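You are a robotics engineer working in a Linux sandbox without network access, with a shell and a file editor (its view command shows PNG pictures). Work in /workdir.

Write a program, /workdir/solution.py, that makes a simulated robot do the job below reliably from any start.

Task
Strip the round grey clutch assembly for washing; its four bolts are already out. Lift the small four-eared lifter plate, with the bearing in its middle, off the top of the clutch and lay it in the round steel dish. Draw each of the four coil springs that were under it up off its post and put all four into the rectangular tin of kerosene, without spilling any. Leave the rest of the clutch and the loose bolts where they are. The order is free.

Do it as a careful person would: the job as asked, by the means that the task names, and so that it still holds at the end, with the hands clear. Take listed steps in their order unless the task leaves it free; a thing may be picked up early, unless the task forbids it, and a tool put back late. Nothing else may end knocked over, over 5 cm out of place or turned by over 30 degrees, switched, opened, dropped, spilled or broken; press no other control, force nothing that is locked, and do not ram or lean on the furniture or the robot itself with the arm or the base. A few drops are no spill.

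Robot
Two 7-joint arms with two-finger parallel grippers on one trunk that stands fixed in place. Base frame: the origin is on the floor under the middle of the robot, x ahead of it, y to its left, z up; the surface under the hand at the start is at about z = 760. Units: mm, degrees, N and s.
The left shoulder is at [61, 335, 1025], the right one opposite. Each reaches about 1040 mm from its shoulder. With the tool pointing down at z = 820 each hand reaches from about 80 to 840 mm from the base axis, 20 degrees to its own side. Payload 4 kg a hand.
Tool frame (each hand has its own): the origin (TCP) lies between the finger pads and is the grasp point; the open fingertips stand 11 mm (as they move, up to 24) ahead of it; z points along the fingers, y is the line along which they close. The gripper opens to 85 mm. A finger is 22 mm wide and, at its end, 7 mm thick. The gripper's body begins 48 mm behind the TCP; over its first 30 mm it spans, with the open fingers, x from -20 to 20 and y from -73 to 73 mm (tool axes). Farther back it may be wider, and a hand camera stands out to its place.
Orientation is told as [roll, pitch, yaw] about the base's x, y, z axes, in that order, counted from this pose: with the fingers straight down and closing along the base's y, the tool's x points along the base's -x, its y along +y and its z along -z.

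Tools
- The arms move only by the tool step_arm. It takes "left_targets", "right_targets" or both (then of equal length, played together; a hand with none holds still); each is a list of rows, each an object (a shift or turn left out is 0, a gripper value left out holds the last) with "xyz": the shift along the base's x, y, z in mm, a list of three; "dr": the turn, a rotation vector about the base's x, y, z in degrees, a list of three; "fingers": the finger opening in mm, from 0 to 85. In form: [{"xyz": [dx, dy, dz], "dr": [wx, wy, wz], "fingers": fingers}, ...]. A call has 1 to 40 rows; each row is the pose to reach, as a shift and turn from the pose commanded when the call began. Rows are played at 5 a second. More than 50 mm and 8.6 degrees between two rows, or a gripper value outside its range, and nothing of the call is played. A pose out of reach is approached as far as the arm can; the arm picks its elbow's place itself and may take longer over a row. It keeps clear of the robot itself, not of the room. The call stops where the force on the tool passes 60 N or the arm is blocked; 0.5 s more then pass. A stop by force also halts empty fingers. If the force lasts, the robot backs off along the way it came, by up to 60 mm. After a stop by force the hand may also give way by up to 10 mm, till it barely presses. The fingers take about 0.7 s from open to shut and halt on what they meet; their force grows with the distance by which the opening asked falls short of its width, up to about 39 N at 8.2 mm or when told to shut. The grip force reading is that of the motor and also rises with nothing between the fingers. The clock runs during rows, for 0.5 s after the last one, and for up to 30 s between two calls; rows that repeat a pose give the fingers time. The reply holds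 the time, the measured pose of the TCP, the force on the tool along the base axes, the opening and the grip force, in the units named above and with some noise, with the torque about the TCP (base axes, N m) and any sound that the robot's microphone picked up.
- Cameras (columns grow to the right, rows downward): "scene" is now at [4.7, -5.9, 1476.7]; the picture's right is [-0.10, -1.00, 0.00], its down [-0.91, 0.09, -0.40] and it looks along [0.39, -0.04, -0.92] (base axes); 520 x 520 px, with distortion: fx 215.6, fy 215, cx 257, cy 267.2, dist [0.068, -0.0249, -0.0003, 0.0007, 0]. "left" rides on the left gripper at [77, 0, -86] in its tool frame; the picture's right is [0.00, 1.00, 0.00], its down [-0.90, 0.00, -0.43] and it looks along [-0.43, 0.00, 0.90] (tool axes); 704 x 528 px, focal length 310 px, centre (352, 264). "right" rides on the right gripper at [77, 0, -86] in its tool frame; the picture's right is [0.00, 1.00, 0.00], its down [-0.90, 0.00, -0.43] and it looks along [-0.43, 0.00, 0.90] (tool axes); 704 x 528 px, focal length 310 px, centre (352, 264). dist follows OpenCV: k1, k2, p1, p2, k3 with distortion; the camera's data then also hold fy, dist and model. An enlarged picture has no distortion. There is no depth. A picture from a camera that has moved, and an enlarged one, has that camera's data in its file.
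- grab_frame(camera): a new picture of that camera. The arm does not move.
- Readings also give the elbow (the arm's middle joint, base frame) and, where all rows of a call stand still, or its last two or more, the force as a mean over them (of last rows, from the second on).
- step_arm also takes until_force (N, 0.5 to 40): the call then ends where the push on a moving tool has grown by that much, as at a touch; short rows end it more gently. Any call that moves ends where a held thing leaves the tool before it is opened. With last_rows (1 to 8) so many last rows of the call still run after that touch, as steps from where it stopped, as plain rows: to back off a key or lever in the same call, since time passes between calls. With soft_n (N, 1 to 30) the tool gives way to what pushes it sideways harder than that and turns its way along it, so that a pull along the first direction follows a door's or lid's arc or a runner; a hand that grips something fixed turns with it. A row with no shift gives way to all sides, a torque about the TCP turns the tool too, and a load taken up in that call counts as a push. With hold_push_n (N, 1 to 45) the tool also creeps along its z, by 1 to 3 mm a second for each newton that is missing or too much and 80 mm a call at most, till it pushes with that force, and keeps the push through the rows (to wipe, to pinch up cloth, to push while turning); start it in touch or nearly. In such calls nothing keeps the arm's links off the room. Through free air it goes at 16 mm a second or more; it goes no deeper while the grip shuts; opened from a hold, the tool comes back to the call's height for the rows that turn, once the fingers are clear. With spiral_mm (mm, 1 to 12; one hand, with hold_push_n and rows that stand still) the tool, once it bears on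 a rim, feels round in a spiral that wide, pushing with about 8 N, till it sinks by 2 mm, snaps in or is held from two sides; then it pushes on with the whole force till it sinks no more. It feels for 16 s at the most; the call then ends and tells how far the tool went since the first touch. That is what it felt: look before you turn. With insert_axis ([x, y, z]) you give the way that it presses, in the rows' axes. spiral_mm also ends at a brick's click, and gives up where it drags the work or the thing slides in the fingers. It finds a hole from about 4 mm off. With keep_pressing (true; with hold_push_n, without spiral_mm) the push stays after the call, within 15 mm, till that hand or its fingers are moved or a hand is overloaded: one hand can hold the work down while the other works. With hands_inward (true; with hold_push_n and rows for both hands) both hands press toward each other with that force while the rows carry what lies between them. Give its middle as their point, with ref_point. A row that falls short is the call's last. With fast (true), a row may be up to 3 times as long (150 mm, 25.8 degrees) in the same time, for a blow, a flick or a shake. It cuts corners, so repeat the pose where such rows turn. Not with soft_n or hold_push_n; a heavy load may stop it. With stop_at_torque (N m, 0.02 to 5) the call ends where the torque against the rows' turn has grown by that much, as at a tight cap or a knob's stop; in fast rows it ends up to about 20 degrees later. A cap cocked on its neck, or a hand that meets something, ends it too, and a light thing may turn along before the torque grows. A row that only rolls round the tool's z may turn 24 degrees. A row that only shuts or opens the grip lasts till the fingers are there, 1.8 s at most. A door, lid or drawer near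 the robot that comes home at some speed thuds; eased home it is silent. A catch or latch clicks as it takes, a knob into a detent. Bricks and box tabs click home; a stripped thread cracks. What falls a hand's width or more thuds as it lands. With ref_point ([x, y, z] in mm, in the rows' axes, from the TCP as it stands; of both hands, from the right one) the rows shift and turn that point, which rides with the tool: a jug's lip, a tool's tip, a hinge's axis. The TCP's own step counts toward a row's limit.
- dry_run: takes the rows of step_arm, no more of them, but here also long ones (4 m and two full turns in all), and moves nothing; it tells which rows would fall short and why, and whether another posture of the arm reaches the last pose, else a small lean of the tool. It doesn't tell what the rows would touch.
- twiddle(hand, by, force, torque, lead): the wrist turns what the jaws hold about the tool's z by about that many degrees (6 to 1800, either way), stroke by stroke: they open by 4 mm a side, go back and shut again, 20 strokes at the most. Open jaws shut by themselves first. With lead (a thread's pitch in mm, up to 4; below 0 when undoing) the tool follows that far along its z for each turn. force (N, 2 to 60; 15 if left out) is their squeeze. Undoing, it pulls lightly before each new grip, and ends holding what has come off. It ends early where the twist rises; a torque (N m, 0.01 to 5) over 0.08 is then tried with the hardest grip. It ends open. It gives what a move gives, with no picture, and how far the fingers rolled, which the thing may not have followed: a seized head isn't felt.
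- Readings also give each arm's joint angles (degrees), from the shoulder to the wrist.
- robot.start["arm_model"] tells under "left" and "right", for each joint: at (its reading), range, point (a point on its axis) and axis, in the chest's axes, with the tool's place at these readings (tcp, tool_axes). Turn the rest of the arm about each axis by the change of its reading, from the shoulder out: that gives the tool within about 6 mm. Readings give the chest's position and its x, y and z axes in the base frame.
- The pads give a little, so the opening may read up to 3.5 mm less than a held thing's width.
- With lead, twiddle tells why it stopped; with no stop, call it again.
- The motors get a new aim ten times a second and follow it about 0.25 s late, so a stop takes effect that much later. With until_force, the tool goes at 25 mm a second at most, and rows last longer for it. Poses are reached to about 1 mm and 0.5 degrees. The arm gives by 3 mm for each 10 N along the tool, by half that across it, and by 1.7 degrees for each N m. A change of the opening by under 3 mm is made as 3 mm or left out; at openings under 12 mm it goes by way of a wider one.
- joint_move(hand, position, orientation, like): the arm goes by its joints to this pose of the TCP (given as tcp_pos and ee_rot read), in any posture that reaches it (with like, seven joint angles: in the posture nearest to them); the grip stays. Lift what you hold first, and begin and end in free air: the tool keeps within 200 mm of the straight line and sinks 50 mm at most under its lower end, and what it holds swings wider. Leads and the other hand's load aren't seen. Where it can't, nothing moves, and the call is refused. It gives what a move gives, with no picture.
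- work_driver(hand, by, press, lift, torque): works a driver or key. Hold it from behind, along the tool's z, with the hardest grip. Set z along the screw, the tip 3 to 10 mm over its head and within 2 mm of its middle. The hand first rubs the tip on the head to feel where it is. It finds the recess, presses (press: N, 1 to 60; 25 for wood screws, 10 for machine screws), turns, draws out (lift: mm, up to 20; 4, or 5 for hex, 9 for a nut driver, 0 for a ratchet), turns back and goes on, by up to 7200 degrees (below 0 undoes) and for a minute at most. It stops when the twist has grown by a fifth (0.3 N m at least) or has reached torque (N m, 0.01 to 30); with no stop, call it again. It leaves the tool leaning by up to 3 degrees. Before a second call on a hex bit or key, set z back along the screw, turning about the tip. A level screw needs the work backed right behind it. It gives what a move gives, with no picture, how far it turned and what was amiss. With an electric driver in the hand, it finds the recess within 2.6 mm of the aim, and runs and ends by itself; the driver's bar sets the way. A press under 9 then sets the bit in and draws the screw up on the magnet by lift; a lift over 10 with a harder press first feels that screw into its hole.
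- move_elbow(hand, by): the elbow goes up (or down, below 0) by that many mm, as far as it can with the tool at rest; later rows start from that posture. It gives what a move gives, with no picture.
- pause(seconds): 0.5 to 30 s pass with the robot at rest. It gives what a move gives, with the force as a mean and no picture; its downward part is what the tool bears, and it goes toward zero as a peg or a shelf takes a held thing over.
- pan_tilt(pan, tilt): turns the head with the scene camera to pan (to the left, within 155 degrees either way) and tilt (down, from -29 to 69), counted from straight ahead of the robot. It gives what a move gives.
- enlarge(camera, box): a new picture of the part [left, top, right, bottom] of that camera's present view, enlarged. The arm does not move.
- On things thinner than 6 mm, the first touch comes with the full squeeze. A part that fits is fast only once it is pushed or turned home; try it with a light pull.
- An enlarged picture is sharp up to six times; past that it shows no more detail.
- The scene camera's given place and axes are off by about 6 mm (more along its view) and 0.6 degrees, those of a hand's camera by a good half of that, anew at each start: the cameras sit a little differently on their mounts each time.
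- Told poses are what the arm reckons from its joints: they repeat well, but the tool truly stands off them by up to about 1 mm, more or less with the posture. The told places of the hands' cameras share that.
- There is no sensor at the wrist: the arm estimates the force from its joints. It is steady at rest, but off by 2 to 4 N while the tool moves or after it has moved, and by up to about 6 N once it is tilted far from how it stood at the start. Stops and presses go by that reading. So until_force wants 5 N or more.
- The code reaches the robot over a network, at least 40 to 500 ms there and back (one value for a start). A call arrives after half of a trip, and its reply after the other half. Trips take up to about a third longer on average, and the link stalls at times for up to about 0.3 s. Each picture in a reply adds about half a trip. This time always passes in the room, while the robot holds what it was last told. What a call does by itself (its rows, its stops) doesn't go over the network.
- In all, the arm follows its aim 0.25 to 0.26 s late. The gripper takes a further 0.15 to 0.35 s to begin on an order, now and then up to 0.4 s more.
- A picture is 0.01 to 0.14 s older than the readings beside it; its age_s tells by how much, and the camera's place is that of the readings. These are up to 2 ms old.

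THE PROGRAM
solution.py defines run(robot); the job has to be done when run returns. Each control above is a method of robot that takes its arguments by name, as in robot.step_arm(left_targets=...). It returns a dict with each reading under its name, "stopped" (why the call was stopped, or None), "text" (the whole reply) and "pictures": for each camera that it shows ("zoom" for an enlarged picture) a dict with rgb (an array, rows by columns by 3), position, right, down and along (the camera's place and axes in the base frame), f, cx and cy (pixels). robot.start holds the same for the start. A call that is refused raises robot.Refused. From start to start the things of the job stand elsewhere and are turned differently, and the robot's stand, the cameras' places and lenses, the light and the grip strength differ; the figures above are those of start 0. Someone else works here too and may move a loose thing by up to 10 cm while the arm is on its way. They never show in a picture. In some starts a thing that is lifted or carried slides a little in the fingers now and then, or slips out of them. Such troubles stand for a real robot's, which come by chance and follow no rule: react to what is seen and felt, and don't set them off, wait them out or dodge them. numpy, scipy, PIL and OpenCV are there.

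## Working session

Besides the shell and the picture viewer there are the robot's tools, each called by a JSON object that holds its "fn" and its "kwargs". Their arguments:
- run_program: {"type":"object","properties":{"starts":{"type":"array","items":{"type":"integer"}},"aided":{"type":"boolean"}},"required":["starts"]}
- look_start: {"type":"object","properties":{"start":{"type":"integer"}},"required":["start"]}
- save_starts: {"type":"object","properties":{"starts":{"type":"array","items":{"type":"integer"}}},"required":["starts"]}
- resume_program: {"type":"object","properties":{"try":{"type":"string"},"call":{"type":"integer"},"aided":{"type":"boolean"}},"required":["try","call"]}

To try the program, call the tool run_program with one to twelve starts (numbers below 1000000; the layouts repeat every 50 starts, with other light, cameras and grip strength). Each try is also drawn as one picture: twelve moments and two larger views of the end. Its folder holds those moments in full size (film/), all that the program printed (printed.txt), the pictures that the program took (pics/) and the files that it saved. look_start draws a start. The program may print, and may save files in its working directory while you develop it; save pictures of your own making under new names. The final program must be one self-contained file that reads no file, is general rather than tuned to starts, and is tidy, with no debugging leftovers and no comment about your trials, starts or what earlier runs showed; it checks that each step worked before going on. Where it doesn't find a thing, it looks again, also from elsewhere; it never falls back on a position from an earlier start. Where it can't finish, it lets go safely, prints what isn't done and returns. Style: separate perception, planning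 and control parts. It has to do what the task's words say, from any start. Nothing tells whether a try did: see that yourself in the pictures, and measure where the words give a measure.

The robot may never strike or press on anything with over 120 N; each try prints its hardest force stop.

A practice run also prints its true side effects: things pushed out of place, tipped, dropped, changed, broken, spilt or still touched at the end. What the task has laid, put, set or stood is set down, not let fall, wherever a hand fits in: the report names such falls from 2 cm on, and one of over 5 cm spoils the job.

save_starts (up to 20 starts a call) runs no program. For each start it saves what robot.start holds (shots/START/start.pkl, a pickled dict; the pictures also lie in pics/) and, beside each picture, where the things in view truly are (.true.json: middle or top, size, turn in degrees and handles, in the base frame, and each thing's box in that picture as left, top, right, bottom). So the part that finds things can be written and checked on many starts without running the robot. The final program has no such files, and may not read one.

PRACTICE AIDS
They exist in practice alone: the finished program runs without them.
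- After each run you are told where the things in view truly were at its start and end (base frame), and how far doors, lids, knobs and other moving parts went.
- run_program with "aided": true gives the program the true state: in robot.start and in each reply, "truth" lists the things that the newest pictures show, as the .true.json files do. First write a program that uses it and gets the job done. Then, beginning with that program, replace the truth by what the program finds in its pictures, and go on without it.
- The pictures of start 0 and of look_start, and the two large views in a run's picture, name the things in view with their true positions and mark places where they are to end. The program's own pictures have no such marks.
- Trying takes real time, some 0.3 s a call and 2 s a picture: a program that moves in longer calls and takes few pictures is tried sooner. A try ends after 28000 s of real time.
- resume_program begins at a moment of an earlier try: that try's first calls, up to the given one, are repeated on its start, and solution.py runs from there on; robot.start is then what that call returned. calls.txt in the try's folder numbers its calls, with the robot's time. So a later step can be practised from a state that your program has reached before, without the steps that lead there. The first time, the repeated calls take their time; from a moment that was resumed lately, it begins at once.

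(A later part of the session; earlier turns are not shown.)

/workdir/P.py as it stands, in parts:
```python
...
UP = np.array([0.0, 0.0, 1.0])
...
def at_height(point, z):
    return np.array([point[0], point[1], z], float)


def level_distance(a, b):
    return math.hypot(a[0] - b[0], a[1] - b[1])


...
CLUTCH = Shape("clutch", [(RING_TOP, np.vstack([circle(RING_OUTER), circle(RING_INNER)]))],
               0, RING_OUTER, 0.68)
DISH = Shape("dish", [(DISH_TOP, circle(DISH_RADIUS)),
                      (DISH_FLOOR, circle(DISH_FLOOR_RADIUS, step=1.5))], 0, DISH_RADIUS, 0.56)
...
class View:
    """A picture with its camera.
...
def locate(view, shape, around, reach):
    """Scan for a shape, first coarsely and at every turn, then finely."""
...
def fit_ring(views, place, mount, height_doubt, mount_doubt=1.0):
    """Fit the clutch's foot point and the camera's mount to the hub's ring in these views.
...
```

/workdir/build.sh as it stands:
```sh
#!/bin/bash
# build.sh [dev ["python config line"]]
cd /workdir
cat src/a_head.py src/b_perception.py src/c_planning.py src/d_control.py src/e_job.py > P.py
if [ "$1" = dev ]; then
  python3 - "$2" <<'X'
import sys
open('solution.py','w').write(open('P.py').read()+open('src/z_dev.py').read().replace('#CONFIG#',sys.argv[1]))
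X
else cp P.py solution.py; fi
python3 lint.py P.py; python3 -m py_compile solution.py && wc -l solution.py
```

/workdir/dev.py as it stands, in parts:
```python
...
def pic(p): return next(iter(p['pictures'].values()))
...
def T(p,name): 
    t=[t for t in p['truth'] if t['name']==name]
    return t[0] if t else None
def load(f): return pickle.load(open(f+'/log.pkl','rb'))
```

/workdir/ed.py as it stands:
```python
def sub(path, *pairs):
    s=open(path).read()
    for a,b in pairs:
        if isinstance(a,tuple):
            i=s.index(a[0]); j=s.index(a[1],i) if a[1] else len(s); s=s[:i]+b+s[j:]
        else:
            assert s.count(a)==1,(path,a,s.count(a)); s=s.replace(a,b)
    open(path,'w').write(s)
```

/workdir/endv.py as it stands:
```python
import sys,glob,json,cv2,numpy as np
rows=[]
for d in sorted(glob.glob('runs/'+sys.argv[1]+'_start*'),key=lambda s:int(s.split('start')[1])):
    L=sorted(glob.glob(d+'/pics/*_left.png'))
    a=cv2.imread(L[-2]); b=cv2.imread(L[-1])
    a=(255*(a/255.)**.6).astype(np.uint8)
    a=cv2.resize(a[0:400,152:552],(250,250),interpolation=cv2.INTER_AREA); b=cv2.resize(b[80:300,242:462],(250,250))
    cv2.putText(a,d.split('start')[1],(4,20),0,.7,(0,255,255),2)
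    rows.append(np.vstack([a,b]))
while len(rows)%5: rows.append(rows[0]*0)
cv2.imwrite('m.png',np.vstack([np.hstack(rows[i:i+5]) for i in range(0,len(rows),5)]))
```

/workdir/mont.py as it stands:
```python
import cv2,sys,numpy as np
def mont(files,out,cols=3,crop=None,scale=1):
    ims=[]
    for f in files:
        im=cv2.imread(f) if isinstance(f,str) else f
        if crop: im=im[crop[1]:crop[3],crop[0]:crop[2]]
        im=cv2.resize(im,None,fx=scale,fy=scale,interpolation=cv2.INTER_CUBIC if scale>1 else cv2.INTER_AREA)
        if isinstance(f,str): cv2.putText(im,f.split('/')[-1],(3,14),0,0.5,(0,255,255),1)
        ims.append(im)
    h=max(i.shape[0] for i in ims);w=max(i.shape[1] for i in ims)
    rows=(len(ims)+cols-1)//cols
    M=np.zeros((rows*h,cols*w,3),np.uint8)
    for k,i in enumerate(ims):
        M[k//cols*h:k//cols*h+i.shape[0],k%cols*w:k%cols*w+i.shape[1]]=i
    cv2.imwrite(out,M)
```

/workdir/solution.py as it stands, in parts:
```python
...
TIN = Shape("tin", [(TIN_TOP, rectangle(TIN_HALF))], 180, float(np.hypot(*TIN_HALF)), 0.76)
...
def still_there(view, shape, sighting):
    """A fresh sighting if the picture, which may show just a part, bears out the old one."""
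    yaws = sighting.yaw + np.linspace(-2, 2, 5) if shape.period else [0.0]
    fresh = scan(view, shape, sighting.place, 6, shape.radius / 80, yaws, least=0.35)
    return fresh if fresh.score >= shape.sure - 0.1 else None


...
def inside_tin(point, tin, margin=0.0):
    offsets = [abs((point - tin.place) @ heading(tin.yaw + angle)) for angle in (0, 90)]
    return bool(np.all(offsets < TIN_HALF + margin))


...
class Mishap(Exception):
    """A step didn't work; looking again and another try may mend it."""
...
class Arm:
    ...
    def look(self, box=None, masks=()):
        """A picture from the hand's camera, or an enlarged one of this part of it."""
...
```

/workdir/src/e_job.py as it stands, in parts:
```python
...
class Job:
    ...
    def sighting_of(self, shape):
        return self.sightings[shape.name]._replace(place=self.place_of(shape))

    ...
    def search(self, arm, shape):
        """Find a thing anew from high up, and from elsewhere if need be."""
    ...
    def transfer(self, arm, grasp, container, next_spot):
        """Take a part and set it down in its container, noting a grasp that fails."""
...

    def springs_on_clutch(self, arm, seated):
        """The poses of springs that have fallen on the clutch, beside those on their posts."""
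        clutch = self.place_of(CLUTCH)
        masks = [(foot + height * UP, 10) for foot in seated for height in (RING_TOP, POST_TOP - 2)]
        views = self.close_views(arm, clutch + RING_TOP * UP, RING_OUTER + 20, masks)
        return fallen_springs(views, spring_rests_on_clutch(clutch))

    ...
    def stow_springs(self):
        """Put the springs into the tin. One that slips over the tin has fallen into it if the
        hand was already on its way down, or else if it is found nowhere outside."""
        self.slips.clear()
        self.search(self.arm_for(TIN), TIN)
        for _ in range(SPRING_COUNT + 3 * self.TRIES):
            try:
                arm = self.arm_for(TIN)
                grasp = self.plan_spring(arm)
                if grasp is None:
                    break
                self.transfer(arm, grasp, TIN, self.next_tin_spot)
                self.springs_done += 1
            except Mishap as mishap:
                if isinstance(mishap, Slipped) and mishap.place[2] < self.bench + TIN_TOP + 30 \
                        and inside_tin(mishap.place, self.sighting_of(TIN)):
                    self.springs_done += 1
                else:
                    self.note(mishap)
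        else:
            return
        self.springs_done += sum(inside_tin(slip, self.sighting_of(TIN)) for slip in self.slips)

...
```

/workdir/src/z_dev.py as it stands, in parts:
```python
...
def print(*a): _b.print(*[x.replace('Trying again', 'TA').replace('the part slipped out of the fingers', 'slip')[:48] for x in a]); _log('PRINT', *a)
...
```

View /workdir/m.png

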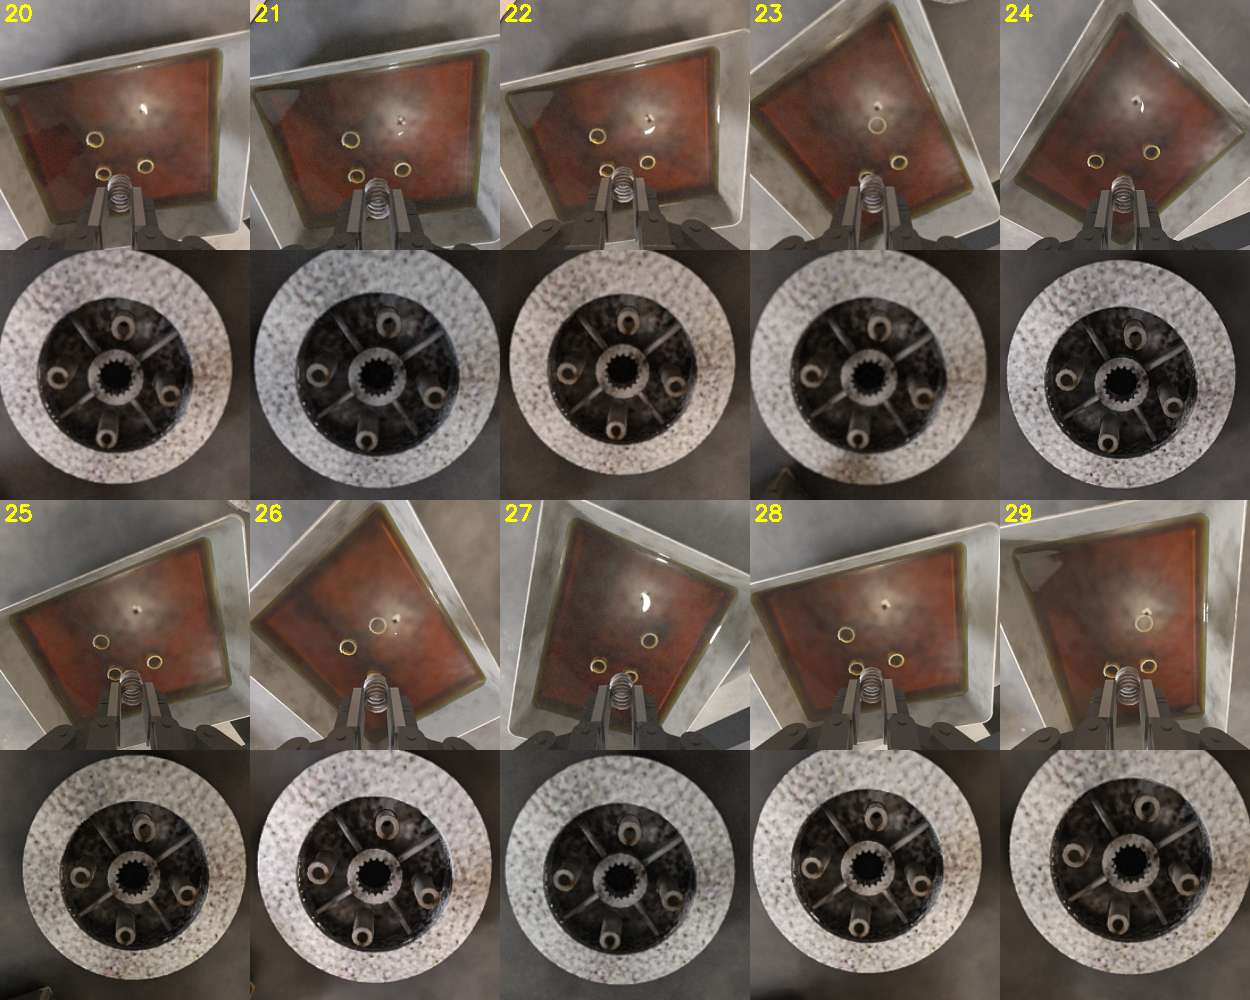

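```bash
cd /workdir; cp solution.py sol_v023.py; python3 - <<'X'
from ed import sub
sub('src/e_job.py',("""    def springs_on_clutch(self, arm, seated):""","""    def check_spring_in_tin(self, arm):
        \"\"\"See that the tin still stands round the place where the hand has just let go.\"\"\"
        place = arm.tcp
        tin = still_there(arm.look(), TIN, self.sighting_of(TIN)) or self.search(arm, TIN)
        if not inside_tin(place, tin):
            self.slips.append(place)
            raise Mishap("the spring was set down beside the tin")

    def springs_on_clutch(self, arm, seated):"""),
("""                self.transfer(arm, grasp, TIN, self.next_tin_spot)
""","""                self.transfer(arm, grasp, TIN, self.next_tin_spot)
                self.check_spring_in_tin(arm)
"""))
X
./build.sh; md5sum solution.py
```

```text
1424 solution.py
a3f4b97e1d3513c469d043da43bafb79  solution.py
```

{"fn": "run_program", "kwargs": {"starts": [30,31,32,33,34,35,36,37,38,39]}}

```text
start 30: the program ran to its end; ended at 201 s after 99 calls; force stops 0; side effects: none; picture: runs/024_start30/film.png
truly, at the start (base frame, mm): clutch lifter plate middle [650.0, -1.0, 804.0], turned -90.0 degrees; parts dish top [554.0, -233.0, 774.0], turned 167.0 degrees; worn clutch spring middle [668.0, -19.0, 785.0], turned -90.0 degrees; kerosene wash tin middle [488.0, 281.0, 797.0], turned -107.0 degrees; worn clutch spring middle [668.0, 18.0, 785.0], turned -90.0 degrees; worn clutch spring middle [632.0, 18.0, 785.0], turned -90.0 degrees; worn clutch spring middle [632.0, -19.0, 785.0], turned -90.0 degrees; steel parts dish middle [554.0, -233.0, 781.0], turned 167.0 degrees; lifter bearing ring middle [650.0, 0.0, 804.0], turned to 0.0 degrees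 (shut 0.0, open 360.0); ribbed clutch hub middle [650.0, 0.0, 778.0], turned -90.0 degrees; clutch pressure plate middle [650.0, 0.0, 780.0], turned -90.0 degrees
truly, at the end (base frame, mm): clutch lifter plate middle [554.0, -234.0, 778.0], turned -91.0 degrees; parts dish top [554.0, -233.0, 774.0], turned 167.0 degrees; kerosene wash tin middle [488.0, 281.0, 797.0], turned -107.0 degrees; lifter bearing ring middle [554.0, -233.0, 778.0], turned to 0.0 degrees (shut 0.0, open 360.0); steel parts dish middle [554.0, -233.0, 781.0], turned 167.0 degrees
truly, parts that move: lifter bearing ring turns from 0 (shut) to 360 (open) degrees: 0 at the start, 0 to 0 on the way, 0 at the end; main bearing ring turns from 0 (shut) to 360 (open) degrees: 0 at the start, 0 to 0 on the way, 0 at the end; connecting rod turns from 0 (shut) to 360 (open) degrees: 0 at the start, 0 to 0 on the way, 0 at the end
Done: the lifter plate lies in the dish and the springs are in the tin.

start 31: the program ran to its end; ended at 194 s after 99 calls; force stops 0; side effects: none; picture: runs/024_start31/film.png
truly, at the start (base frame, mm): clutch lifter plate middle [550.0, -51.0, 804.0], turned -90.0 degrees; parts dish top [721.0, -389.0, 774.0], turned -36.0 degrees; worn clutch spring middle [568.0, -69.0, 785.0], turned -90.0 degrees; kerosene wash tin middle [551.0, 267.0, 797.0], turned -89.0 degrees; worn clutch spring middle [568.0, -32.0, 785.0], turned -90.0 degrees; worn clutch spring middle [532.0, -32.0, 785.0], turned -90.0 degrees; worn clutch spring middle [532.0, -68.0, 785.0], turned -90.0 degrees; lifter bearing ring middle [550.0, -50.0, 804.0], turned to 0.0 degrees (shut 0.0, open 360.0); ribbed clutch hub middle [550.0, -50.0, 778.0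], turned -90.0 degrees; clutch bolt middle [690.0, -169.0, 771.0], turned -90.0 degrees; clutch pressure plate middle [550.0, -50.0, 780.0], turned -90.0 degrees; steel parts dish middle [721.0, -389.0, 781.0], turned -36.0 degrees; clutch bolt middle [728.0, -214.0, 765.0], turned -5.0 degrees; clutch bolt middle [753.0, -214.0, 765.0], turned 57.0 degrees; clutch bolt middle [756.0, -173.0, 765.0], turned 35.0 degrees
truly, at the end (base frame, mm): clutch lifter plate middle [721.0, -390.0, 778.0], turned -90.0 degrees; parts dish top [721.0, -389.0, 774.0], turned -36.0 degrees; kerosene wash tin middle [551.0, 267.0, 797.0], turned -89.0 degrees; lifter bearing ring middle [721.0, -389.0, 778.0], turned to -0.0 degrees (shut 0.0, open 360.0); steel parts dish middle [721.0, -389.0, 781.0], turned -36.0 degrees
truly, parts that move: lifter bearing ring turns from 0 (shut) to 360 (open) degrees: 0 at the start, 0 to 0 on the way, -0 at the end; left carton flap turns from 0 (shut) to 200 (open) degrees: 183.1 at the start, 183.1 to 183.1 on the way, 183.1 at the end; main bearing ring turns from 0 (shut) to 360 (open) degrees: 0 at the start, 0 to 0 on the way, 0 at the end; connecting rod turns from 0 (shut) to 360 (open) degrees: 0 at the start, 0 to 0 on the way, 0 at the end
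Done: the lifter plate lies in the dish and the springs are in the tin.

start 32: the program ran to its end; ended at 209 s after 105 calls; force stops 0; side effects: none; picture: runs/024_start32/film.png
truly, at the start (base frame, mm): clutch lifter plate middle [600.0, -1.0, 804.0], turned -90.0 degrees; parts dish top [496.0, -411.0, 774.0], turned -59.0 degrees; worn clutch spring middle [618.0, -18.0, 785.0], turned -90.0 degrees; kerosene wash tin middle [666.0, 244.0, 797.0], turned -170.0 degrees; worn clutch spring middle [582.0, 18.0, 785.0], turned -90.0 degrees; worn clutch spring middle [582.0, -18.0, 785.0], turned -90.0 degrees; lifter bearing ring middle [600.0, 0.0, 804.0], turned to 0.0 degrees (shut 0.0, open 360.0); ribbed clutch hub middle [600.0, 0.0, 778.0], turned -90.0 degrees; clutch pressure plate middle [600.0, 0.0, 780.0], turned -90.0 degrees; steel parts dish middle [496.0, -411.0, 781.0], turned -59.0 degrees
truly, at the end (base frame, mm): clutch lifter plate middle [496.0, -411.0, 778.0], turned -90.0 degrees; parts dish top [496.0, -411.0, 774.0], turned -59.0 degrees; kerosene wash tin middle [666.0, 244.0, 797.0], turned -170.0 degrees; lifter bearing ring middle [496.0, -410.0, 778.0], turned to -0.0 degrees (shut 0.0, open 360.0); steel parts dish middle [496.0, -411.0, 781.0], turned -59.0 degrees
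truly, parts that move: lifter bearing ring turns from 0 (shut) to 360 (open) degrees: 0 at the start, 0 to 0 on the way, -0 at the end; main bearing ring turns from 0 (shut) to 360 (open) degrees: 0 at the start, 0 to 0 on the way, 0 at the end
Done: the lifter plate lies in the dish and the springs are in the tin.

start 33: the program ran to its end; ended at 202 s after 99 calls; force stops 0; side effects: none; picture: runs/024_start33/film.png
truly, at the start (base frame, mm): clutch lifter plate middle [600.0, -1.0, 804.0], turned -90.0 degrees; parts dish top [726.0, -412.0, 774.0], turned 121.0 degrees; worn clutch spring middle [618.0, -19.0, 785.0], turned -90.0 degrees; kerosene wash tin middle [683.0, 207.0, 797.0], turned -32.0 degrees; worn clutch spring middle [618.0, 18.0, 785.0], turned -90.0 degrees; worn clutch spring middle [582.0, 18.0, 785.0], turned -90.0 degrees; worn clutch spring middle [582.0, -19.0, 785.0], turned -90.0 degrees; lifter bearing ring middle [600.0, 0.0, 804.0], turned to 0.0 degrees (shut 0.0, open 360.0); ribbed clutch hub middle [600.0, 0.0, 778.0], turned -90.0 degrees; clutch pressure plate middle [600.0, 0.0, 780.0], turned -90.0 degrees
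truly, at the end (base frame, mm): clutch lifter plate middle [727.0, -412.0, 778.0], turned -90.0 degrees; parts dish top [726.0, -412.0, 774.0], turned 121.0 degrees; kerosene wash tin middle [683.0, 207.0, 797.0], turned -32.0 degrees; lifter bearing ring middle [727.0, -411.0, 778.0], turned to -0.0 degrees (shut 0.0, open 360.0); steel parts dish middle [726.0, -412.0, 781.0], turned 121.0 degrees
truly, parts that move: lifter bearing ring turns from 0 (shut) to 360 (open) degrees: 0 at the start, 0 to 0 on the way, -0 at the end; left carton flap turns from 0 (shut) to 200 (open) degrees: 183.1 at the start, 183.1 to 183.1 on the way, 183.1 at the end; main bearing ring turns from 0 (shut) to 360 (open) degrees: 0 at the start, 0 to 0 on the way, 0 at the end; connecting rod turns from 0 (shut) to 360 (open) degrees: 0 at the start, 0 to 0 on the way, 0 at the end; lower bearing ring turns from 0 (shut) to 360 (open) degrees: 0 at the start, 0 to 0 on the way, 0 at the end
Done: the lifter plate lies in the dish and the springs are in the tin.

start 34: the program ran to its end; ended at 171 s after 99 calls; force stops 0; side effects: none; picture: runs/024_start34/film.png
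truly, at the start (base frame, mm): clutch lifter plate middle [600.0, -1.0, 804.0], turned -90.0 degrees; parts dish top [446.0, -320.0, 774.0], turned 165.0 degrees; worn clutch spring middle [618.0, -19.0, 785.0], turned -90.0 degrees; kerosene wash tin middle [522.0, 217.0, 797.0], turned -177.0 degrees; worn clutch spring middle [618.0, 18.0, 785.0], turned -90.0 degrees; worn clutch spring middle [582.0, 18.0, 785.0], turned -90.0 degrees; worn clutch spring middle [582.0, -19.0, 785.0], turned -90.0 degrees; lifter bearing ring middle [600.0, 0.0, 804.0], turned to 0.0 degrees (shut 0.0, open 360.0); steel parts dish middle [446.0, -320.0, 781.0], turned 165.0 degrees; ribbed clutch hub middle [600.0, 0.0, 778.0], turned -90.0 degrees; clutch pressure plate middle [600.0, 0.0, 780.0], turned -90.0 degrees
truly, at the end (base frame, mm): clutch lifter plate middle [445.0, -321.0, 778.0], turned -91.0 degrees; parts dish top [446.0, -320.0, 774.0], turned 165.0 degrees; kerosene wash tin middle [522.0, 217.0, 797.0], turned -177.0 degrees; lifter bearing ring middle [445.0, -320.0, 778.0], turned to -0.0 degrees (shut 0.0, open 360.0); steel parts dish middle [446.0, -320.0, 781.0], turned 165.0 degrees
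truly, parts that move: lifter bearing ring turns from 0 (shut) to 360 (open) degrees: 0 at the start, 0 to 0 on the way, -0 at the end; main bearing ring turns from 0 (shut) to 360 (open) degrees: 0 at the start, 0 to 0 on the way, 0 at the end; connecting rod turns from 0 (shut) to 360 (open) degrees: 0 at the start, 0 to 0 on the way, 0 at the end
Done: the lifter plate lies in the dish and the springs are in the tin.

start 35: the program ran to its end; ended at 210 s after 99 calls; force stops 0; side effects: none; picture: runs/024_start35/film.png
truly, at the start (base frame, mm): clutch lifter plate middle [650.0, -1.0, 804.0], turned -90.0 degrees; parts dish top [627.0, -347.0, 774.0], turned -75.0 degrees; worn clutch spring middle [668.0, -19.0, 785.0], turned -90.0 degrees; kerosene wash tin middle [509.0, 235.0, 797.0], turned 151.0 degrees; worn clutch spring middle [668.0, 18.0, 785.0], turned -90.0 degrees; worn clutch spring middle [632.0, 18.0, 785.0], turned -90.0 degrees; worn clutch spring middle [632.0, -19.0, 785.0], turned -90.0 degrees; lifter bearing ring middle [650.0, 0.0, 804.0], turned to 0.0 degrees (shut 0.0, open 360.0); ribbed clutch hub middle [650.0, 0.0, 778.0], turned -90.0 degrees; clutch pressure plate middle [650.0, 0.0, 780.0], turned -90.0 degrees
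truly, at the end (base frame, mm): clutch lifter plate middle [628.0, -348.0, 778.0], turned -91.0 degrees; parts dish top [627.0, -347.0, 774.0], turned -75.0 degrees; kerosene wash tin middle [509.0, 235.0, 797.0], turned 151.0 degrees; lifter bearing ring middle [628.0, -347.0, 778.0], turned to -0.0 degrees (shut 0.0, open 360.0); steel parts dish middle [627.0, -347.0, 781.0], turned -75.0 degrees
truly, parts that move: lifter bearing ring turns from 0 (shut) to 360 (open) degrees: 0 at the start, 0 to 0 on the way, -0 at the end; main bearing ring turns from 0 (shut) to 360 (open) degrees: 0 at the start, 0 to 0 on the way, 0 at the end; lower bearing ring turns from 0 (shut) to 360 (open) degrees: 0 at the start, 0 to 0 on the way, 0 at the end
Done: the lifter plate lies in the dish and the springs are in the tin.

start 36: the program ran to its end; ended at 196 s after 100 calls; force stops 0; side effects: none; picture: runs/024_start36/film.png
truly, at the start (base frame, mm): clutch lifter plate middle [600.0, -1.0, 804.0], turned -90.0 degrees; parts dish top [708.0, -372.0, 774.0], turned 44.0 degrees; worn clutch spring middle [618.0, -19.0, 785.0], turned -90.0 degrees; kerosene wash tin middle [470.0, 220.0, 797.0], turned 40.0 degrees; worn clutch spring middle [618.0, 18.0, 785.0], turned -90.0 degrees; worn clutch spring middle [582.0, 18.0, 785.0], turned -90.0 degrees; worn clutch spring middle [582.0, -19.0, 785.0], turned -90.0 degrees; lifter bearing ring middle [600.0, 0.0, 804.0], turned to 0.0 degrees (shut 0.0, open 360.0); ribbed clutch hub middle [600.0, 0.0, 778.0], turned -90.0 degrees; steel parts dish middle [708.0, -372.0, 781.0], turned 44.0 degrees; clutch pressure plate middle [600.0, 0.0, 780.0], turned -90.0 degrees; clutch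 bolt middle [740.0, -119.0, 771.0], turned -90.0 degrees; clutch bolt middle [778.0, -164.0, 765.0], turned -5.0 degrees
truly, at the end (base frame, mm): clutch lifter plate middle [709.0, -374.0, 778.0], turned -91.0 degrees; parts dish top [708.0, -372.0, 774.0], turned 44.0 degrees; kerosene wash tin middle [470.0, 220.0, 797.0], turned 40.0 degrees; lifter bearing ring middle [709.0, -373.0, 778.0], turned to -0.0 degrees (shut 0.0, open 360.0); steel parts dish middle [708.0, -372.0, 781.0], turned 44.0 degrees
truly, parts that move: lifter bearing ring turns from 0 (shut) to 360 (open) degrees: 0 at the start, 0 to 0 on the way, -0 at the end; left carton flap turns from 0 (shut) to 200 (open) degrees: 183.1 at the start, 183.1 to 183.1 on the way, 183.1 at the end; main bearing ring turns from 0 (shut) to 360 (open) degrees: 0 at the start, 0 to 0 on the way, 0 at the end; connecting rod turns from 0 (shut) to 360 (open) degrees: 0 at the start, 0 to 0 on the way, 0 at the end; lower bearing ring turns from 0 (shut) to 360 (open) degrees: 0 at the start, 0 to 0 on the way, 0 at the end
Done: the lifter plate lies in the dish and the springs are in the tin.

start 37: the program ran to its end; ended at 181 s after 99 calls; force stops 0; side effects: none; picture: runs/024_start37/film.png
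truly, at the start (base frame, mm): clutch lifter plate middle [600.0, -1.0, 804.0], turned -90.0 degrees; parts dish top [550.0, -173.0, 774.0], turned 16.0 degrees; worn clutch spring middle [618.0, -19.0, 785.0], turned -90.0 degrees; kerosene wash tin middle [522.0, 346.0, 797.0], turned -22.0 degrees; worn clutch spring middle [618.0, 18.0, 785.0], turned -90.0 degrees; worn clutch spring middle [582.0, 18.0, 785.0], turned -90.0 degrees; worn clutch spring middle [582.0, -19.0, 785.0], turned -90.0 degrees; steel parts dish middle [550.0, -173.0, 781.0], turned 16.0 degrees; lifter bearing ring middle [600.0, 0.0, 804.0], turned to 0.0 degrees (shut 0.0, open 360.0); ribbed clutch hub middle [600.0, 0.0, 778.0], turned -90.0 degrees
truly, at the end (base frame, mm): clutch lifter plate middle [549.0, -175.0, 778.0], turned -90.0 degrees; parts dish top [550.0, -173.0, 774.0], turned 16.0 degrees; kerosene wash tin middle [522.0, 346.0, 797.0], turned -22.0 degrees
truly, parts that move: lifter bearing ring turns from 0 (shut) to 360 (open) degrees: 0 at the start, 0 to 0 on the way, -0 at the end; main bearing ring turns from 0 (shut) to 360 (open) degrees: 0 at the start, 0 to 0 on the way, 0 at the end
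Done: the lifter plate lies in the dish and the springs are in the tin.

start 38: the program ran to its end; ended at 206 s after 99 calls; force stops 0; side effects: none; picture: runs/024_start38/film.png
truly, at the start (base frame, mm): clutch lifter plate middle [600.0, 49.0, 804.0], turned -90.0 degrees; parts dish top [672.0, -406.0, 774.0], turned -100.0 degrees; worn clutch spring middle [618.0, 31.0, 785.0], turned -90.0 degrees; kerosene wash tin middle [457.0, 273.0, 797.0], turned 51.0 degrees; worn clutch spring middle [618.0, 68.0, 785.0], turned -90.0 degrees; worn clutch spring middle [582.0, 68.0, 785.0], turned -90.0 degrees; worn clutch spring middle [582.0, 31.0, 785.0], turned -90.0 degrees; lifter bearing ring middle [600.0, 50.0, 804.0], turned to 0.0 degrees (shut 0.0, open 360.0); ribbed clutch hub middle [600.0, 50.0, 778.0], turned -90.0 degrees; clutch pressure plate middle [600.0, 50.0, 780.0], turned -90.0 degrees; clutch bolt middle [740.0, -69.0, 771.0], turned -90.0 degrees
truly, at the end (base frame, mm): clutch lifter plate middle [671.0, -407.0, 778.0], turned -90.0 degrees; parts dish top [672.0, -406.0, 774.0], turned -100.0 degrees; kerosene wash tin middle [457.0, 273.0, 797.0], turned 51.0 degrees; lifter bearing ring middle [671.0, -407.0, 778.0], turned to -0.0 degrees (shut 0.0, open 360.0); steel parts dish middle [672.0, -406.0, 781.0], turned -100.0 degrees
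truly, parts that move: lifter bearing ring turns from 0 (shut) to 360 (open) degrees: 0 at the start, 0 to 0 on the way, -0 at the end; left carton flap turns from 0 (shut) to 200 (open) degrees: 183.1 at the start, 183.1 to 183.1 on the way, 183.1 at the end; main bearing ring turns from 0 (shut) to 360 (open) degrees: 0 at the start, 0 to 0 on the way, 0 at the end; connecting rod turns from 0 (shut) to 360 (open) degrees: 0 at the start, 0 to 0 on the way, 0 at the end; lower bearing ring turns from 0 (shut) to 360 (open) degrees: 0 at the start, 0 to 0 on the way, 0 at the end
Done: the lifter plate lies in the dish and the springs are in the tin.

start 39: the program ran to its end; ended at 188 s after 99 calls; force stops 0; side effects: none; picture: runs/024_start39/film.png
truly, at the start (base frame, mm): clutch lifter plate middle [600.0, -1.0, 804.0], turned -90.0 degrees; parts dish top [516.0, -197.0, 774.0], turned 156.0 degrees; worn clutch spring middle [618.0, -19.0, 785.0], turned -90.0 degrees; kerosene wash tin middle [476.0, 188.0, 797.0], turned -16.0 degrees; worn clutch spring middle [618.0, 18.0, 785.0], turned -90.0 degrees; worn clutch spring middle [582.0, 18.0, 785.0], turned -90.0 degrees; worn clutch spring middle [582.0, -19.0, 785.0], turned -90.0 degrees; lifter bearing ring middle [600.0, 0.0, 804.0], turned to 0.0 degrees (shut 0.0, open 360.0); ribbed clutch hub middle [600.0, 0.0, 778.0], turned -90.0 degrees; clutch pressure plate middle [600.0, 0.0, 780.0], turned -90.0 degrees; steel parts dish middle [516.0, -197.0, 781.0], turned 156.0 degrees
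truly, at the end (base frame, mm): clutch lifter plate middle [515.0, -197.0, 778.0], turned -90.0 degrees; parts dish top [516.0, -197.0, 774.0], turned 156.0 degrees; kerosene wash tin middle [476.0, 188.0, 797.0], turned -16.0 degrees; lifter bearing ring middle [515.0, -196.0, 778.0], turned to -0.0 degrees (shut 0.0, open 360.0); steel parts dish middle [516.0, -197.0, 781.0], turned 156.0 degrees
truly, parts that move: lifter bearing ring turns from 0 (shut) to 360 (open) degrees: 0 at the start, 0 to 0 on the way, -0 at the end; main bearing ring turns from 0 (shut) to 360 (open) degrees: 0 at the start, 0 to 0 on the way, 0 at the end
Done: the lifter plate lies in the dish and the springs are in the tin.
```

```bash
cd /workdir; sed -i 's/a\[0:400,152:552\]/a[60:420,172:532]/' endv.py; python3 endv.py 024; paste <(cut -d' ' -f1,2,4 runs/024_start32/calls.txt | sed -n 1,45p) <(cut -d' ' -f1,2,4 runs/024_start33/calls.txt | sed -n 1,45p) | awk '$3!=$6' | head -5; grep -c grab runs/024_start3[23]/calls.txt
```

```text
40 69.7 grab_frame	40 78.1 step_arm
42 73.9 grab_frame	42 80.9 step_arm
44 76.4 grab_frame	44 85.1 step_arm
runs/024_start32/calls.txt:28
runs/024_start33/calls.txt:25
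```

View /workdir/m.png

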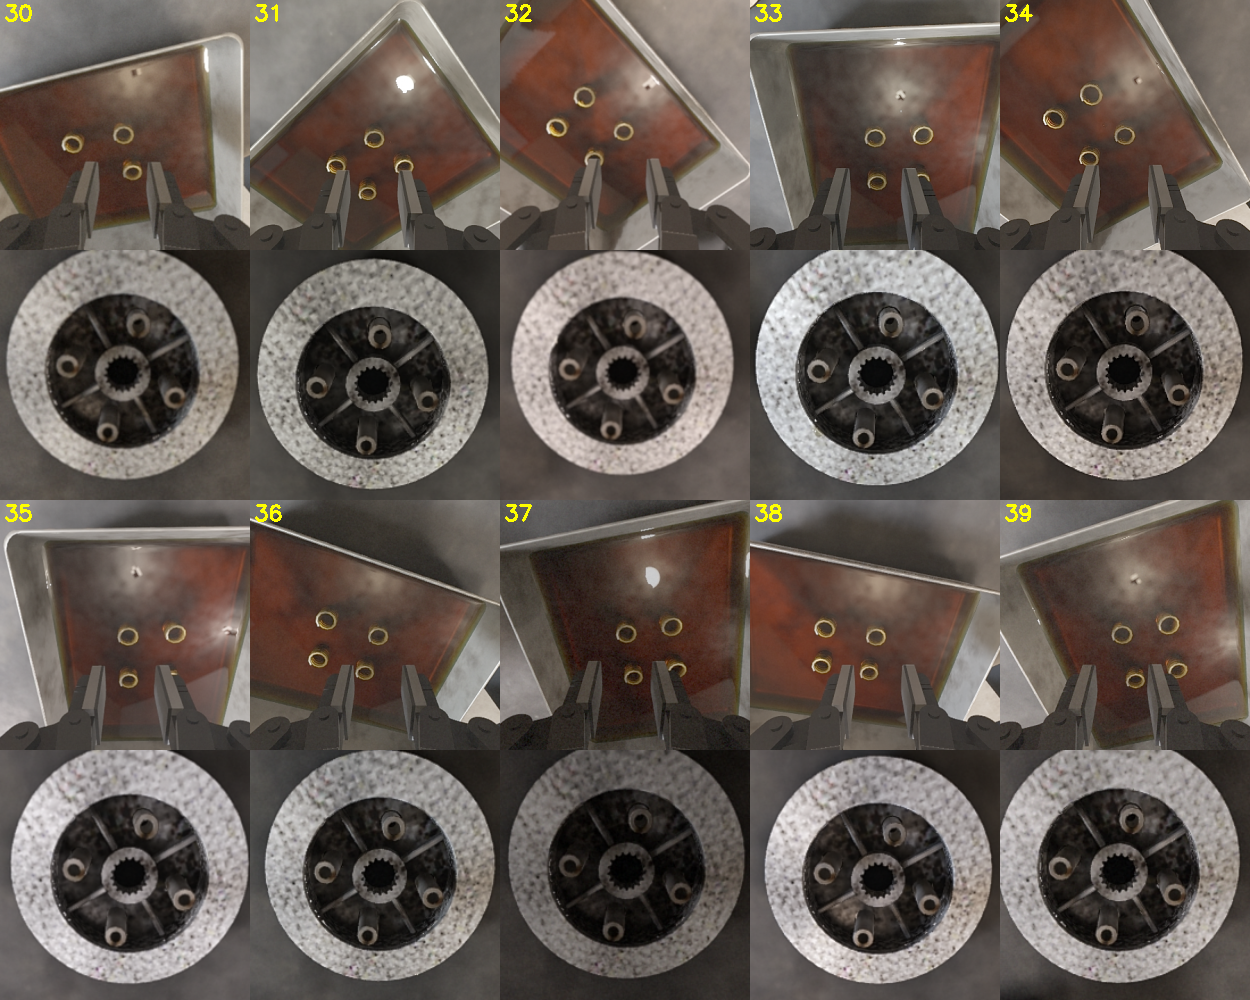

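```bash
cd /workdir; sed -n 30,52p runs/024_start32/calls.txt | tr '\n' ';'; echo; for f in runs/024_start32/pics/*_left.json; do python3 -c "
import json,sys;d=json.load(open('$f'));print('$f'[-13:-10],d['position'],end='; ')"; done; echo
python3 - <<'X'
import glob,cv2,numpy as np
L=sorted(glob.glob('runs/024_start30/pics/*_left.png'))
top=[cv2.resize((255*(cv2.imread(f)/255.)**.6).astype(np.uint8)[60:420,172:532],(300,300)) for f in (L[-8],L[-5],L[-3],L[-2])]
L=sorted(glob.glob('runs/024_start32/pics/*_left.png'))
bot=[cv2.resize(cv2.imread(f),(300,225)) for f in L[2:10]]
cv2.imwrite('m.png',np.vstack([np.hstack(top),np.hstack(bot[:4]),np.hstack(bot[4:])])); print([f[-12:] for f in L[2:10]])
X
```

```text
30 55.5 s step_arm;31 58.1 s step_arm;32 58.4 s grab_frame;33 61.6 s step_arm;34 61.9 s grab_frame;35 64.8 s step_arm;36 65.2 s grab_frame;37 67.0 s step_arm;38 67.3 s grab_frame;39 69.4 s step_arm;40 69.7 s grab_frame;41 73.6 s step_arm;42 73.9 s grab_frame;43 76.0 s step_arm;44 76.4 s grab_frame;45 79.3 s step_arm;46 84.5 s step_arm;47 85.5 s step_arm;48 87.2 s step_arm;49 89.8 s step_arm;50 91.2 s step_arm;51 94.0 s step_arm;52 94.3 s grab_frame;
000 [337.7, 200.4, 1158.4]; 004 [463.9, 289.8, 1183.4]; 041 [611.5, 195.5, 1105.0]; 044 [666.9, 162.2, 1187.1]; 046 [571.2, -47.2, 1046.0]; 049 [580.6, -33.4, 961.2]; 051 [564.6, -57.9, 1105.9]; 054 [633.0, -23.2, 960.0]; 056 [657.6, -38.1, 1105.3]; 067 [733.5, 205.8, 976.6]; 074 [750.0, 229.1, 959.6]; 077 [632.3, -19.8, 960.1]; 087 [729.2, 203.0, 975.6]; 093 [755.6, 187.7, 960.3]; 095 [631.6, -20.5, 961.0]; 105 [727.8, 202.7, 976.4]; 112 [702.8, 216.9, 960.3]; 114 [631.8, -20.1, 960.3]; 124 [727.1, 200.4, 976.5]; 130 [707.7, 176.1, 961.0]; 132 [632.1, -19.8, 960.0]; 
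['041_left.png', '044_left.png', '046_left.png', '049_left.png', '051_left.png', '054_left.png', '056_left.png', '067_left.png']
```

View /workdir/m.png

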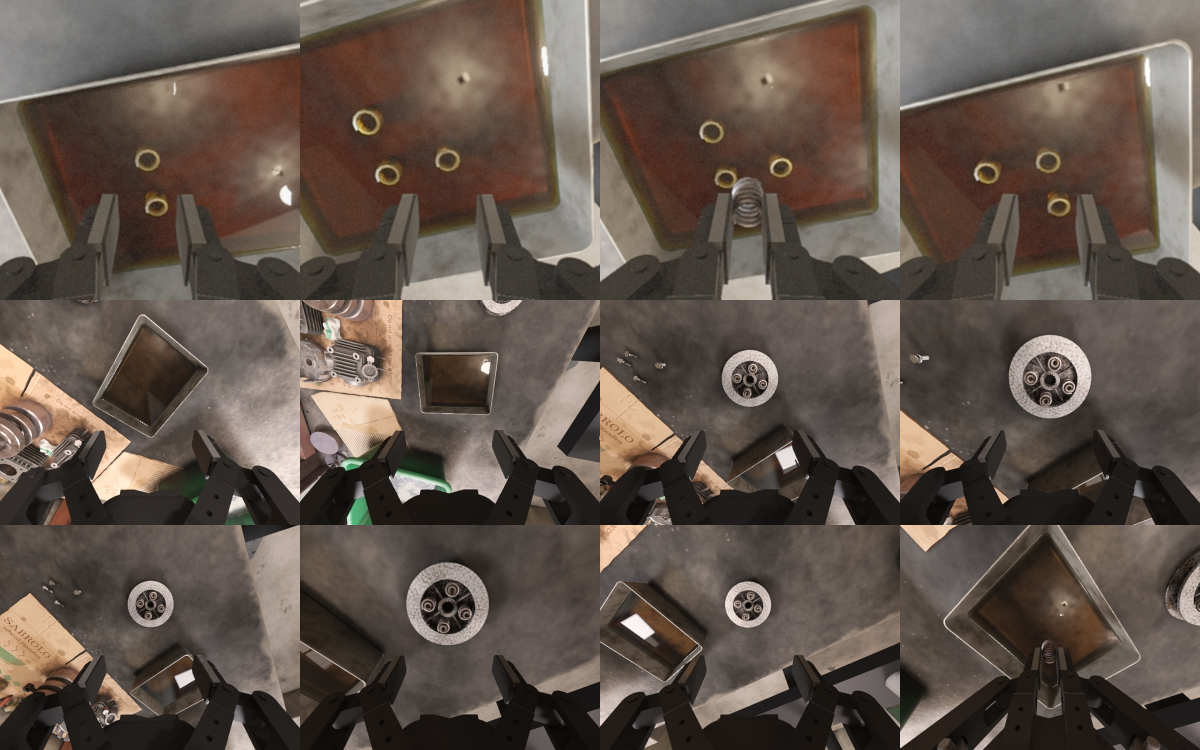

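```bash
cd /workdir; cat > t25.py <<'X'
from P import *
import json,glob
from PIL import Image
def V(f,mount=np.zeros(6),op=85):
    d=json.load(open(f+'.json')); d['rgb']=np.array(Image.open(f+'.png').convert('RGB')); return View(d,mount,op)
if __name__=='__main__':
    b='runs/024_start32/pics/'
    tin=np.array([666,244,760.]); cl=np.array([600,0,760.])
    for n in ('004','041','044'):
        print(n,'tin',[(h,round(locate(V(b+n+'_left'),TIN,tin+h*UP,40).score,2)) for h in (-12,-8,-4,0,4,8,12)])
    for n in ('046','049','051','054','056'):
        print(n,'clutch',[(h,round(locate(V(b+n+'_left'),CLUTCH,cl+h*UP,40).score,2)) for h in (-12,-9,-6,-3,0,3,6,9,12)])
    p,m,e=fit_ring([V(b+n+'_left') for n in ('046','049','054')],cl,np.zeros(6),.5); print(p.round(1),m.round(2),e)
X
python3 t25.py
```

```text
004 tin [(-12, 0.95), (-8, 0.94), (-4, 0.94), (0, 0.94), (4, 0.85), (8, 0.67), (12, 0.67)]
041 tin [(-12, 0.97), (-8, 0.93), (-4, 0.95), (0, 0.76), (4, 0.63), (8, 0.6), (12, 0.61)]
044 tin [(-12, 0.97), (-8, 0.96), (-4, 0.95), (0, 0.94), (4, 0.73), (8, 0.73), (12, 0.72)]
046 clutch [(-12, 0.98), (-9, 0.98), (-6, 0.98), (-3, 0.95), (0, 0.9), (3, 0.57), (6, 0.49), (9, 0.44), (12, 0.4)]
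049 clutch [(-12, 0.95), (-9, 0.97), (-6, 0.68), (-3, 0.47), (0, 0.39), (3, 0.33), (6, 0.32), (9, 0.31), (12, 0.28)]
051 clutch [(-12, 0.98), (-9, 0.98), (-6, 0.98), (-3, 0.97), (0, 0.95), (3, 0.92), (6, 0.8), (9, 0.67), (12, 0.63)]
054 clutch [(-12, 0.97), (-9, 0.97), (-6, 0.64), (-3, 0.48), (0, 0.41), (3, 0.36), (6, 0.34), (9, 0.31), (12, 0.29)]
056 clutch [(-12, 0.98), (-9, 0.99), (-6, 0.98), (-3, 0.98), (0, 0.97), (3, 0.86), (6, 0.78), (9, 0.67), (12, 0.61)]
[5.995e+02 2.000e-01 7.598e+02] [  0.63   2.32 -10.4    0.19  -0.21  -0.05] 0.31428103520719275
```

```bash
cd /workdir; cat dev.py; cat > t26.py <<'X'
import glob,re,numpy as np
M=[]
for f in sorted(glob.glob('runs/0[12]*/log.txt')):
    seen=[]
    for m in re.findall(r'ring \[[^\]]*\] \[([^\]]*)\]',open(f).read()):
        v=np.array(m.split(),float)
        if all(np.abs(v-s)[:3].max()>1.2 for s in seen): seen.append(v)
    M+=seen[:1]+seen[-1:][:len(seen)-1]
M=np.array(M); print(len(M),M.std(0).round(2),M.min(0),M.max(0),np.percentile(M[:,2],[1,5,25,50,75,95,99]))
X
python3 t26.py; nproc; grep -h "locate" runs/022_start213/log.txt | head -12
```

```text
import pickle,numpy as np,cv2,glob
from mont import mont
def pic(p): return next(iter(p['pictures'].values()))
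def proj(c,P):
    d=np.asarray(P)-c['position'];z=d@c['along']
    return np.stack([c['cx']+c['f']*(d@c['right'])/z,c['cy']+c['f']*(d@c['down'])/z],-1)
def rect(c,ctr,z,half,res):
    g=np.arange(-half,half+1e-6,res);X,Y=np.meshgrid(ctr[0]+g,ctr[1]-g)
    uv=proj(c,np.stack([X,Y,np.full_like(X,z)],-1)).astype(np.float32)
    return cv2.remap(c['rgb'][...,::-1].copy(),uv[...,0]-.5,uv[...,1]-.5,cv2.INTER_CUBIC)
def grid(im,half,res,step=10):
    im=im.copy()
    for v in np.arange(-(half//step)*step,half+1,step):
        k=int(round((v+half)/res))
        cv2.line(im,(k,0),(k,8 if v%50 else 20),(0,255,255),1);cv2.line(im,(0,k),(8 if v%50 else 20,k),(0,255,255),1)
    return im
def T(p,name): 
    t=[t for t in p['truth'] if t['name']==name]
    return t[0] if t else None
def load(f): return pickle.load(open(f+'/log.pkl','rb'))
116 [2.2  1.98 3.52 0.18 0.16 0.04] [ -6.64  -5.42 -12.06  -0.3   -0.42  -0.13] [4.58 6.2  6.5  0.52 0.36 0.1 ] [-8.832  -7.295  -3.9975 -2.245   1.2875  4.76    5.609 ]
2
    locate clutch (array([599.2,  52.3, 760. ]), 0.0, 0.92) t0.2
    locate dish (array([735.2, 769.5, 760. ]), 0.0, 0.47) t0.2
    locate tin (array([543.7, 241.8, 760. ]), 28.6, 0.93) t0.9
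    locate clutch (array([600.3,  50.6, 760. ]), 0.0, 0.9) t0.2
    locate dish (array([ 772.9, -324.2,  760. ]), 0.0, 0.77) t0.2
    locate tin (array([884.5, -81.5, 760. ]), 179.0, 0.42) t0.9
    locate dish (array([ 777.4, -324.2,  760. ]), 0.0, 0.83) t0.2
    locate clutch (array([598.3,  50.8, 754. ]), 0.0, 0.89) t0.0
    locate clutch (array([598.9,  51.7, 757. ]), 0.0, 0.91) t0.0
    locate clutch (array([599.7,  52.2, 760. ]), 0.0, 0.92) t0.0
    locate clutch (array([600.3,  53.6, 763. ]), 0.0, 0.92) t0.0
    locate clutch (array([600.6,  55. , 766. ]), 0.0, 0.63) t0.1
```

```bash
cd /workdir; cat > t27.py <<'X'
from dev import *
from P import *
import re,collections
R=collections.defaultdict(list); F=collections.defaultdict(list)
names={'clutch':'ribbed clutch hub','dish':'parts dish','tin':'kerosene wash tin'}
for f in sorted(glob.glob('runs/019*')+glob.glob('runs/02[0-2]*')):
    L=load(f); txt=open(f+'/log.txt').read()
    ms=[np.array(m.split(),float) for m in re.findall(r'ring \[[^\]]*\] \[([^\]]*)\]',txt)]
    mount={'right':ms[0],'left':ms[-1]}
    tr={}
    for tag,cam,last,o in L:
        for k,n in names.items():
            if T(o,n): tr.setdefault(k,at_height(T(o,n)['centre'],760))
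    firstleft=next(i for i in range(2,len(L)) if L[i][1]=='left')
    cases=[('survey',0,TIN),('survey',1,DISH),('survey',0,CLUTCH),('search',2,DISH),('search',firstleft,TIN),('c200',firstleft+1,CLUTCH),('c115',firstleft+2,CLUTCH)]
    for what,i,S in cases:
        tag,cam,last,o=L[i]
        row=[]
        for e in (-15,-10,-5,0,5,10,15):
            v=View(pic(o),mount[cam]-np.r_[0,0,e,0,0,0],85)
            row.append([locate(v,S,tr[S.name]+h*UP,20).score for h in ((-12,-6,0,6,12,-3,3) if what[0]=='c' else (-12,-6,0,6,12))])
        R[what,S.name].append(row)
    for i,S in ((0,DISH),(1,TIN)):
        tag,cam,last,o=L[i]; v=View(pic(o),np.zeros(6),85)
        ss=[locate(v,S,at_height(last[cam+'_tcp_pos'],760+h),550) for h in (-10,0,10)]
        F[S.name].append([s.score if level_distance(s.place,tr[S.name])>30 else 0 for s in ss])
for k,a in R.items():
    a=np.array(a); print(k,len(a))
    cur=a[:,:,[1,2,3,5,6]].max(2) if k[0][0]=='c' else a[:,:,2]
    print('  now  min',cur.min(0).round(2),'med',np.median(cur,0).round(2))
    print('  -12,0,12',a[:,:,[0,2,4]].max(2).min(0).round(2),' all',a.max(2).min(0).round(2),np.median(a.max(2),0).round(2))
for k,a in F.items(): print(k,np.max(a,0).round(2))
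X
time python3 t27.py
```

```text
Traceback (most recent call last):
  File "/workdir/t27.py", line 13, in <module>
    if T(o,n): tr.setdefault(k,at_height(T(o,n)['centre'],760))
                                         ~~~~~~^^^^^^^^^^
KeyError: 'centre'

real	0m0.709s
user	0m0.603s
sys	0m0.098s
```

```bash
cd /workdir; sed -i "s/'dish':'parts dish'/'dish':'steel parts dish'/" t27.py; time python3 t27.py
```

```text
Still running in the background as job /tmp/bash_jobs.1000/eaa96b9a6bd7 (pid 6862).
```

```bash
cat /tmp/bash_jobs.1000/eaa96b9a6bd7/stdout /tmp/bash_jobs.1000/eaa96b9a6bd7/stderr
```

```text
('survey', 'tin') 26
  now  min [0.69 0.86 0.9  0.91 0.86 0.73 0.73] med [0.77 0.91 0.94 0.96 0.92 0.9  0.85]
  -12,0,12 [0.92 0.9  0.91 0.91 0.9  0.91 0.9 ]  all [0.92 0.92 0.91 0.92 0.93 0.91 0.9 ] [0.97 0.96 0.95 0.96 0.97 0.96 0.94]
('survey', 'dish') 26
  now  min [0.61 0.72 0.74 0.73 0.7  0.68 0.65] med [0.73 0.78 0.81 0.82 0.78 0.75 0.74]
  -12,0,12 [0.74 0.74 0.74 0.74 0.74 0.74 0.72]  all [0.75 0.75 0.74 0.74 0.75 0.74 0.73] [0.82 0.82 0.82 0.83 0.82 0.82 0.81]
('survey', 'clutch') 26
  now  min [0.81 0.86 0.87 0.87 0.81 0.68 0.57] med [0.91 0.92 0.92 0.91 0.88 0.81 0.68]
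  -12,0,12 [0.87 0.86 0.87 0.87 0.86 0.87 0.85]  all [0.87 0.87 0.87 0.87 0.87 0.87 0.85] [0.92 0.92 0.92 0.92 0.92 0.92 0.9 ]
('search', 'dish') 26
  now  min [0.48 0.53 0.76 0.81 0.77 0.73 0.7 ] med [0.51 0.6  0.81 0.84 0.8  0.79 0.77]
  -12,0,12 [0.8  0.78 0.78 0.81 0.77 0.77 0.78]  all [0.8  0.8  0.82 0.81 0.8  0.81 0.78] [0.84 0.84 0.84 0.84 0.84 0.83 0.83]
('search', 'tin') 26
  now  min [0.5  0.76 0.86 0.92 0.81 0.77 0.74] med [0.58 0.85 0.91 0.96 0.9  0.84 0.87]
  -12,0,12 [0.92 0.85 0.86 0.92 0.85 0.9  0.9 ]  all [0.92 0.92 0.91 0.92 0.93 0.9  0.9 ] [0.97 0.95 0.93 0.96 0.97 0.96 0.93]
('c200', 'clutch') 26
  now  min [0.71 0.96 0.97 0.97 0.96 0.91 0.78] med [0.89 0.98 0.98 0.98 0.98 0.95 0.85]
  -12,0,12 [0.96 0.91 0.96 0.94 0.89 0.97 0.92]  all [0.96 0.96 0.97 0.97 0.96 0.97 0.92] [0.98 0.98 0.98 0.98 0.98 0.98 0.96]
('c115', 'clutch') 26
  now  min [0.42 0.83 0.95 0.94 0.95 0.59 0.44] med [0.48 0.96 0.97 0.96 0.97 0.64 0.46]
  -12,0,12 [0.95 0.6  0.59 0.91 0.53 0.82 0.71]  all [0.95 0.88 0.95 0.94 0.95 0.88 0.71] [0.97 0.96 0.97 0.96 0.97 0.96 0.88]
dish [0.56 0.51 0.5 ]
tin [0.71 0.73 0.71]

real	11m29.410s
user	11m20.048s
sys	0m3.723s
```

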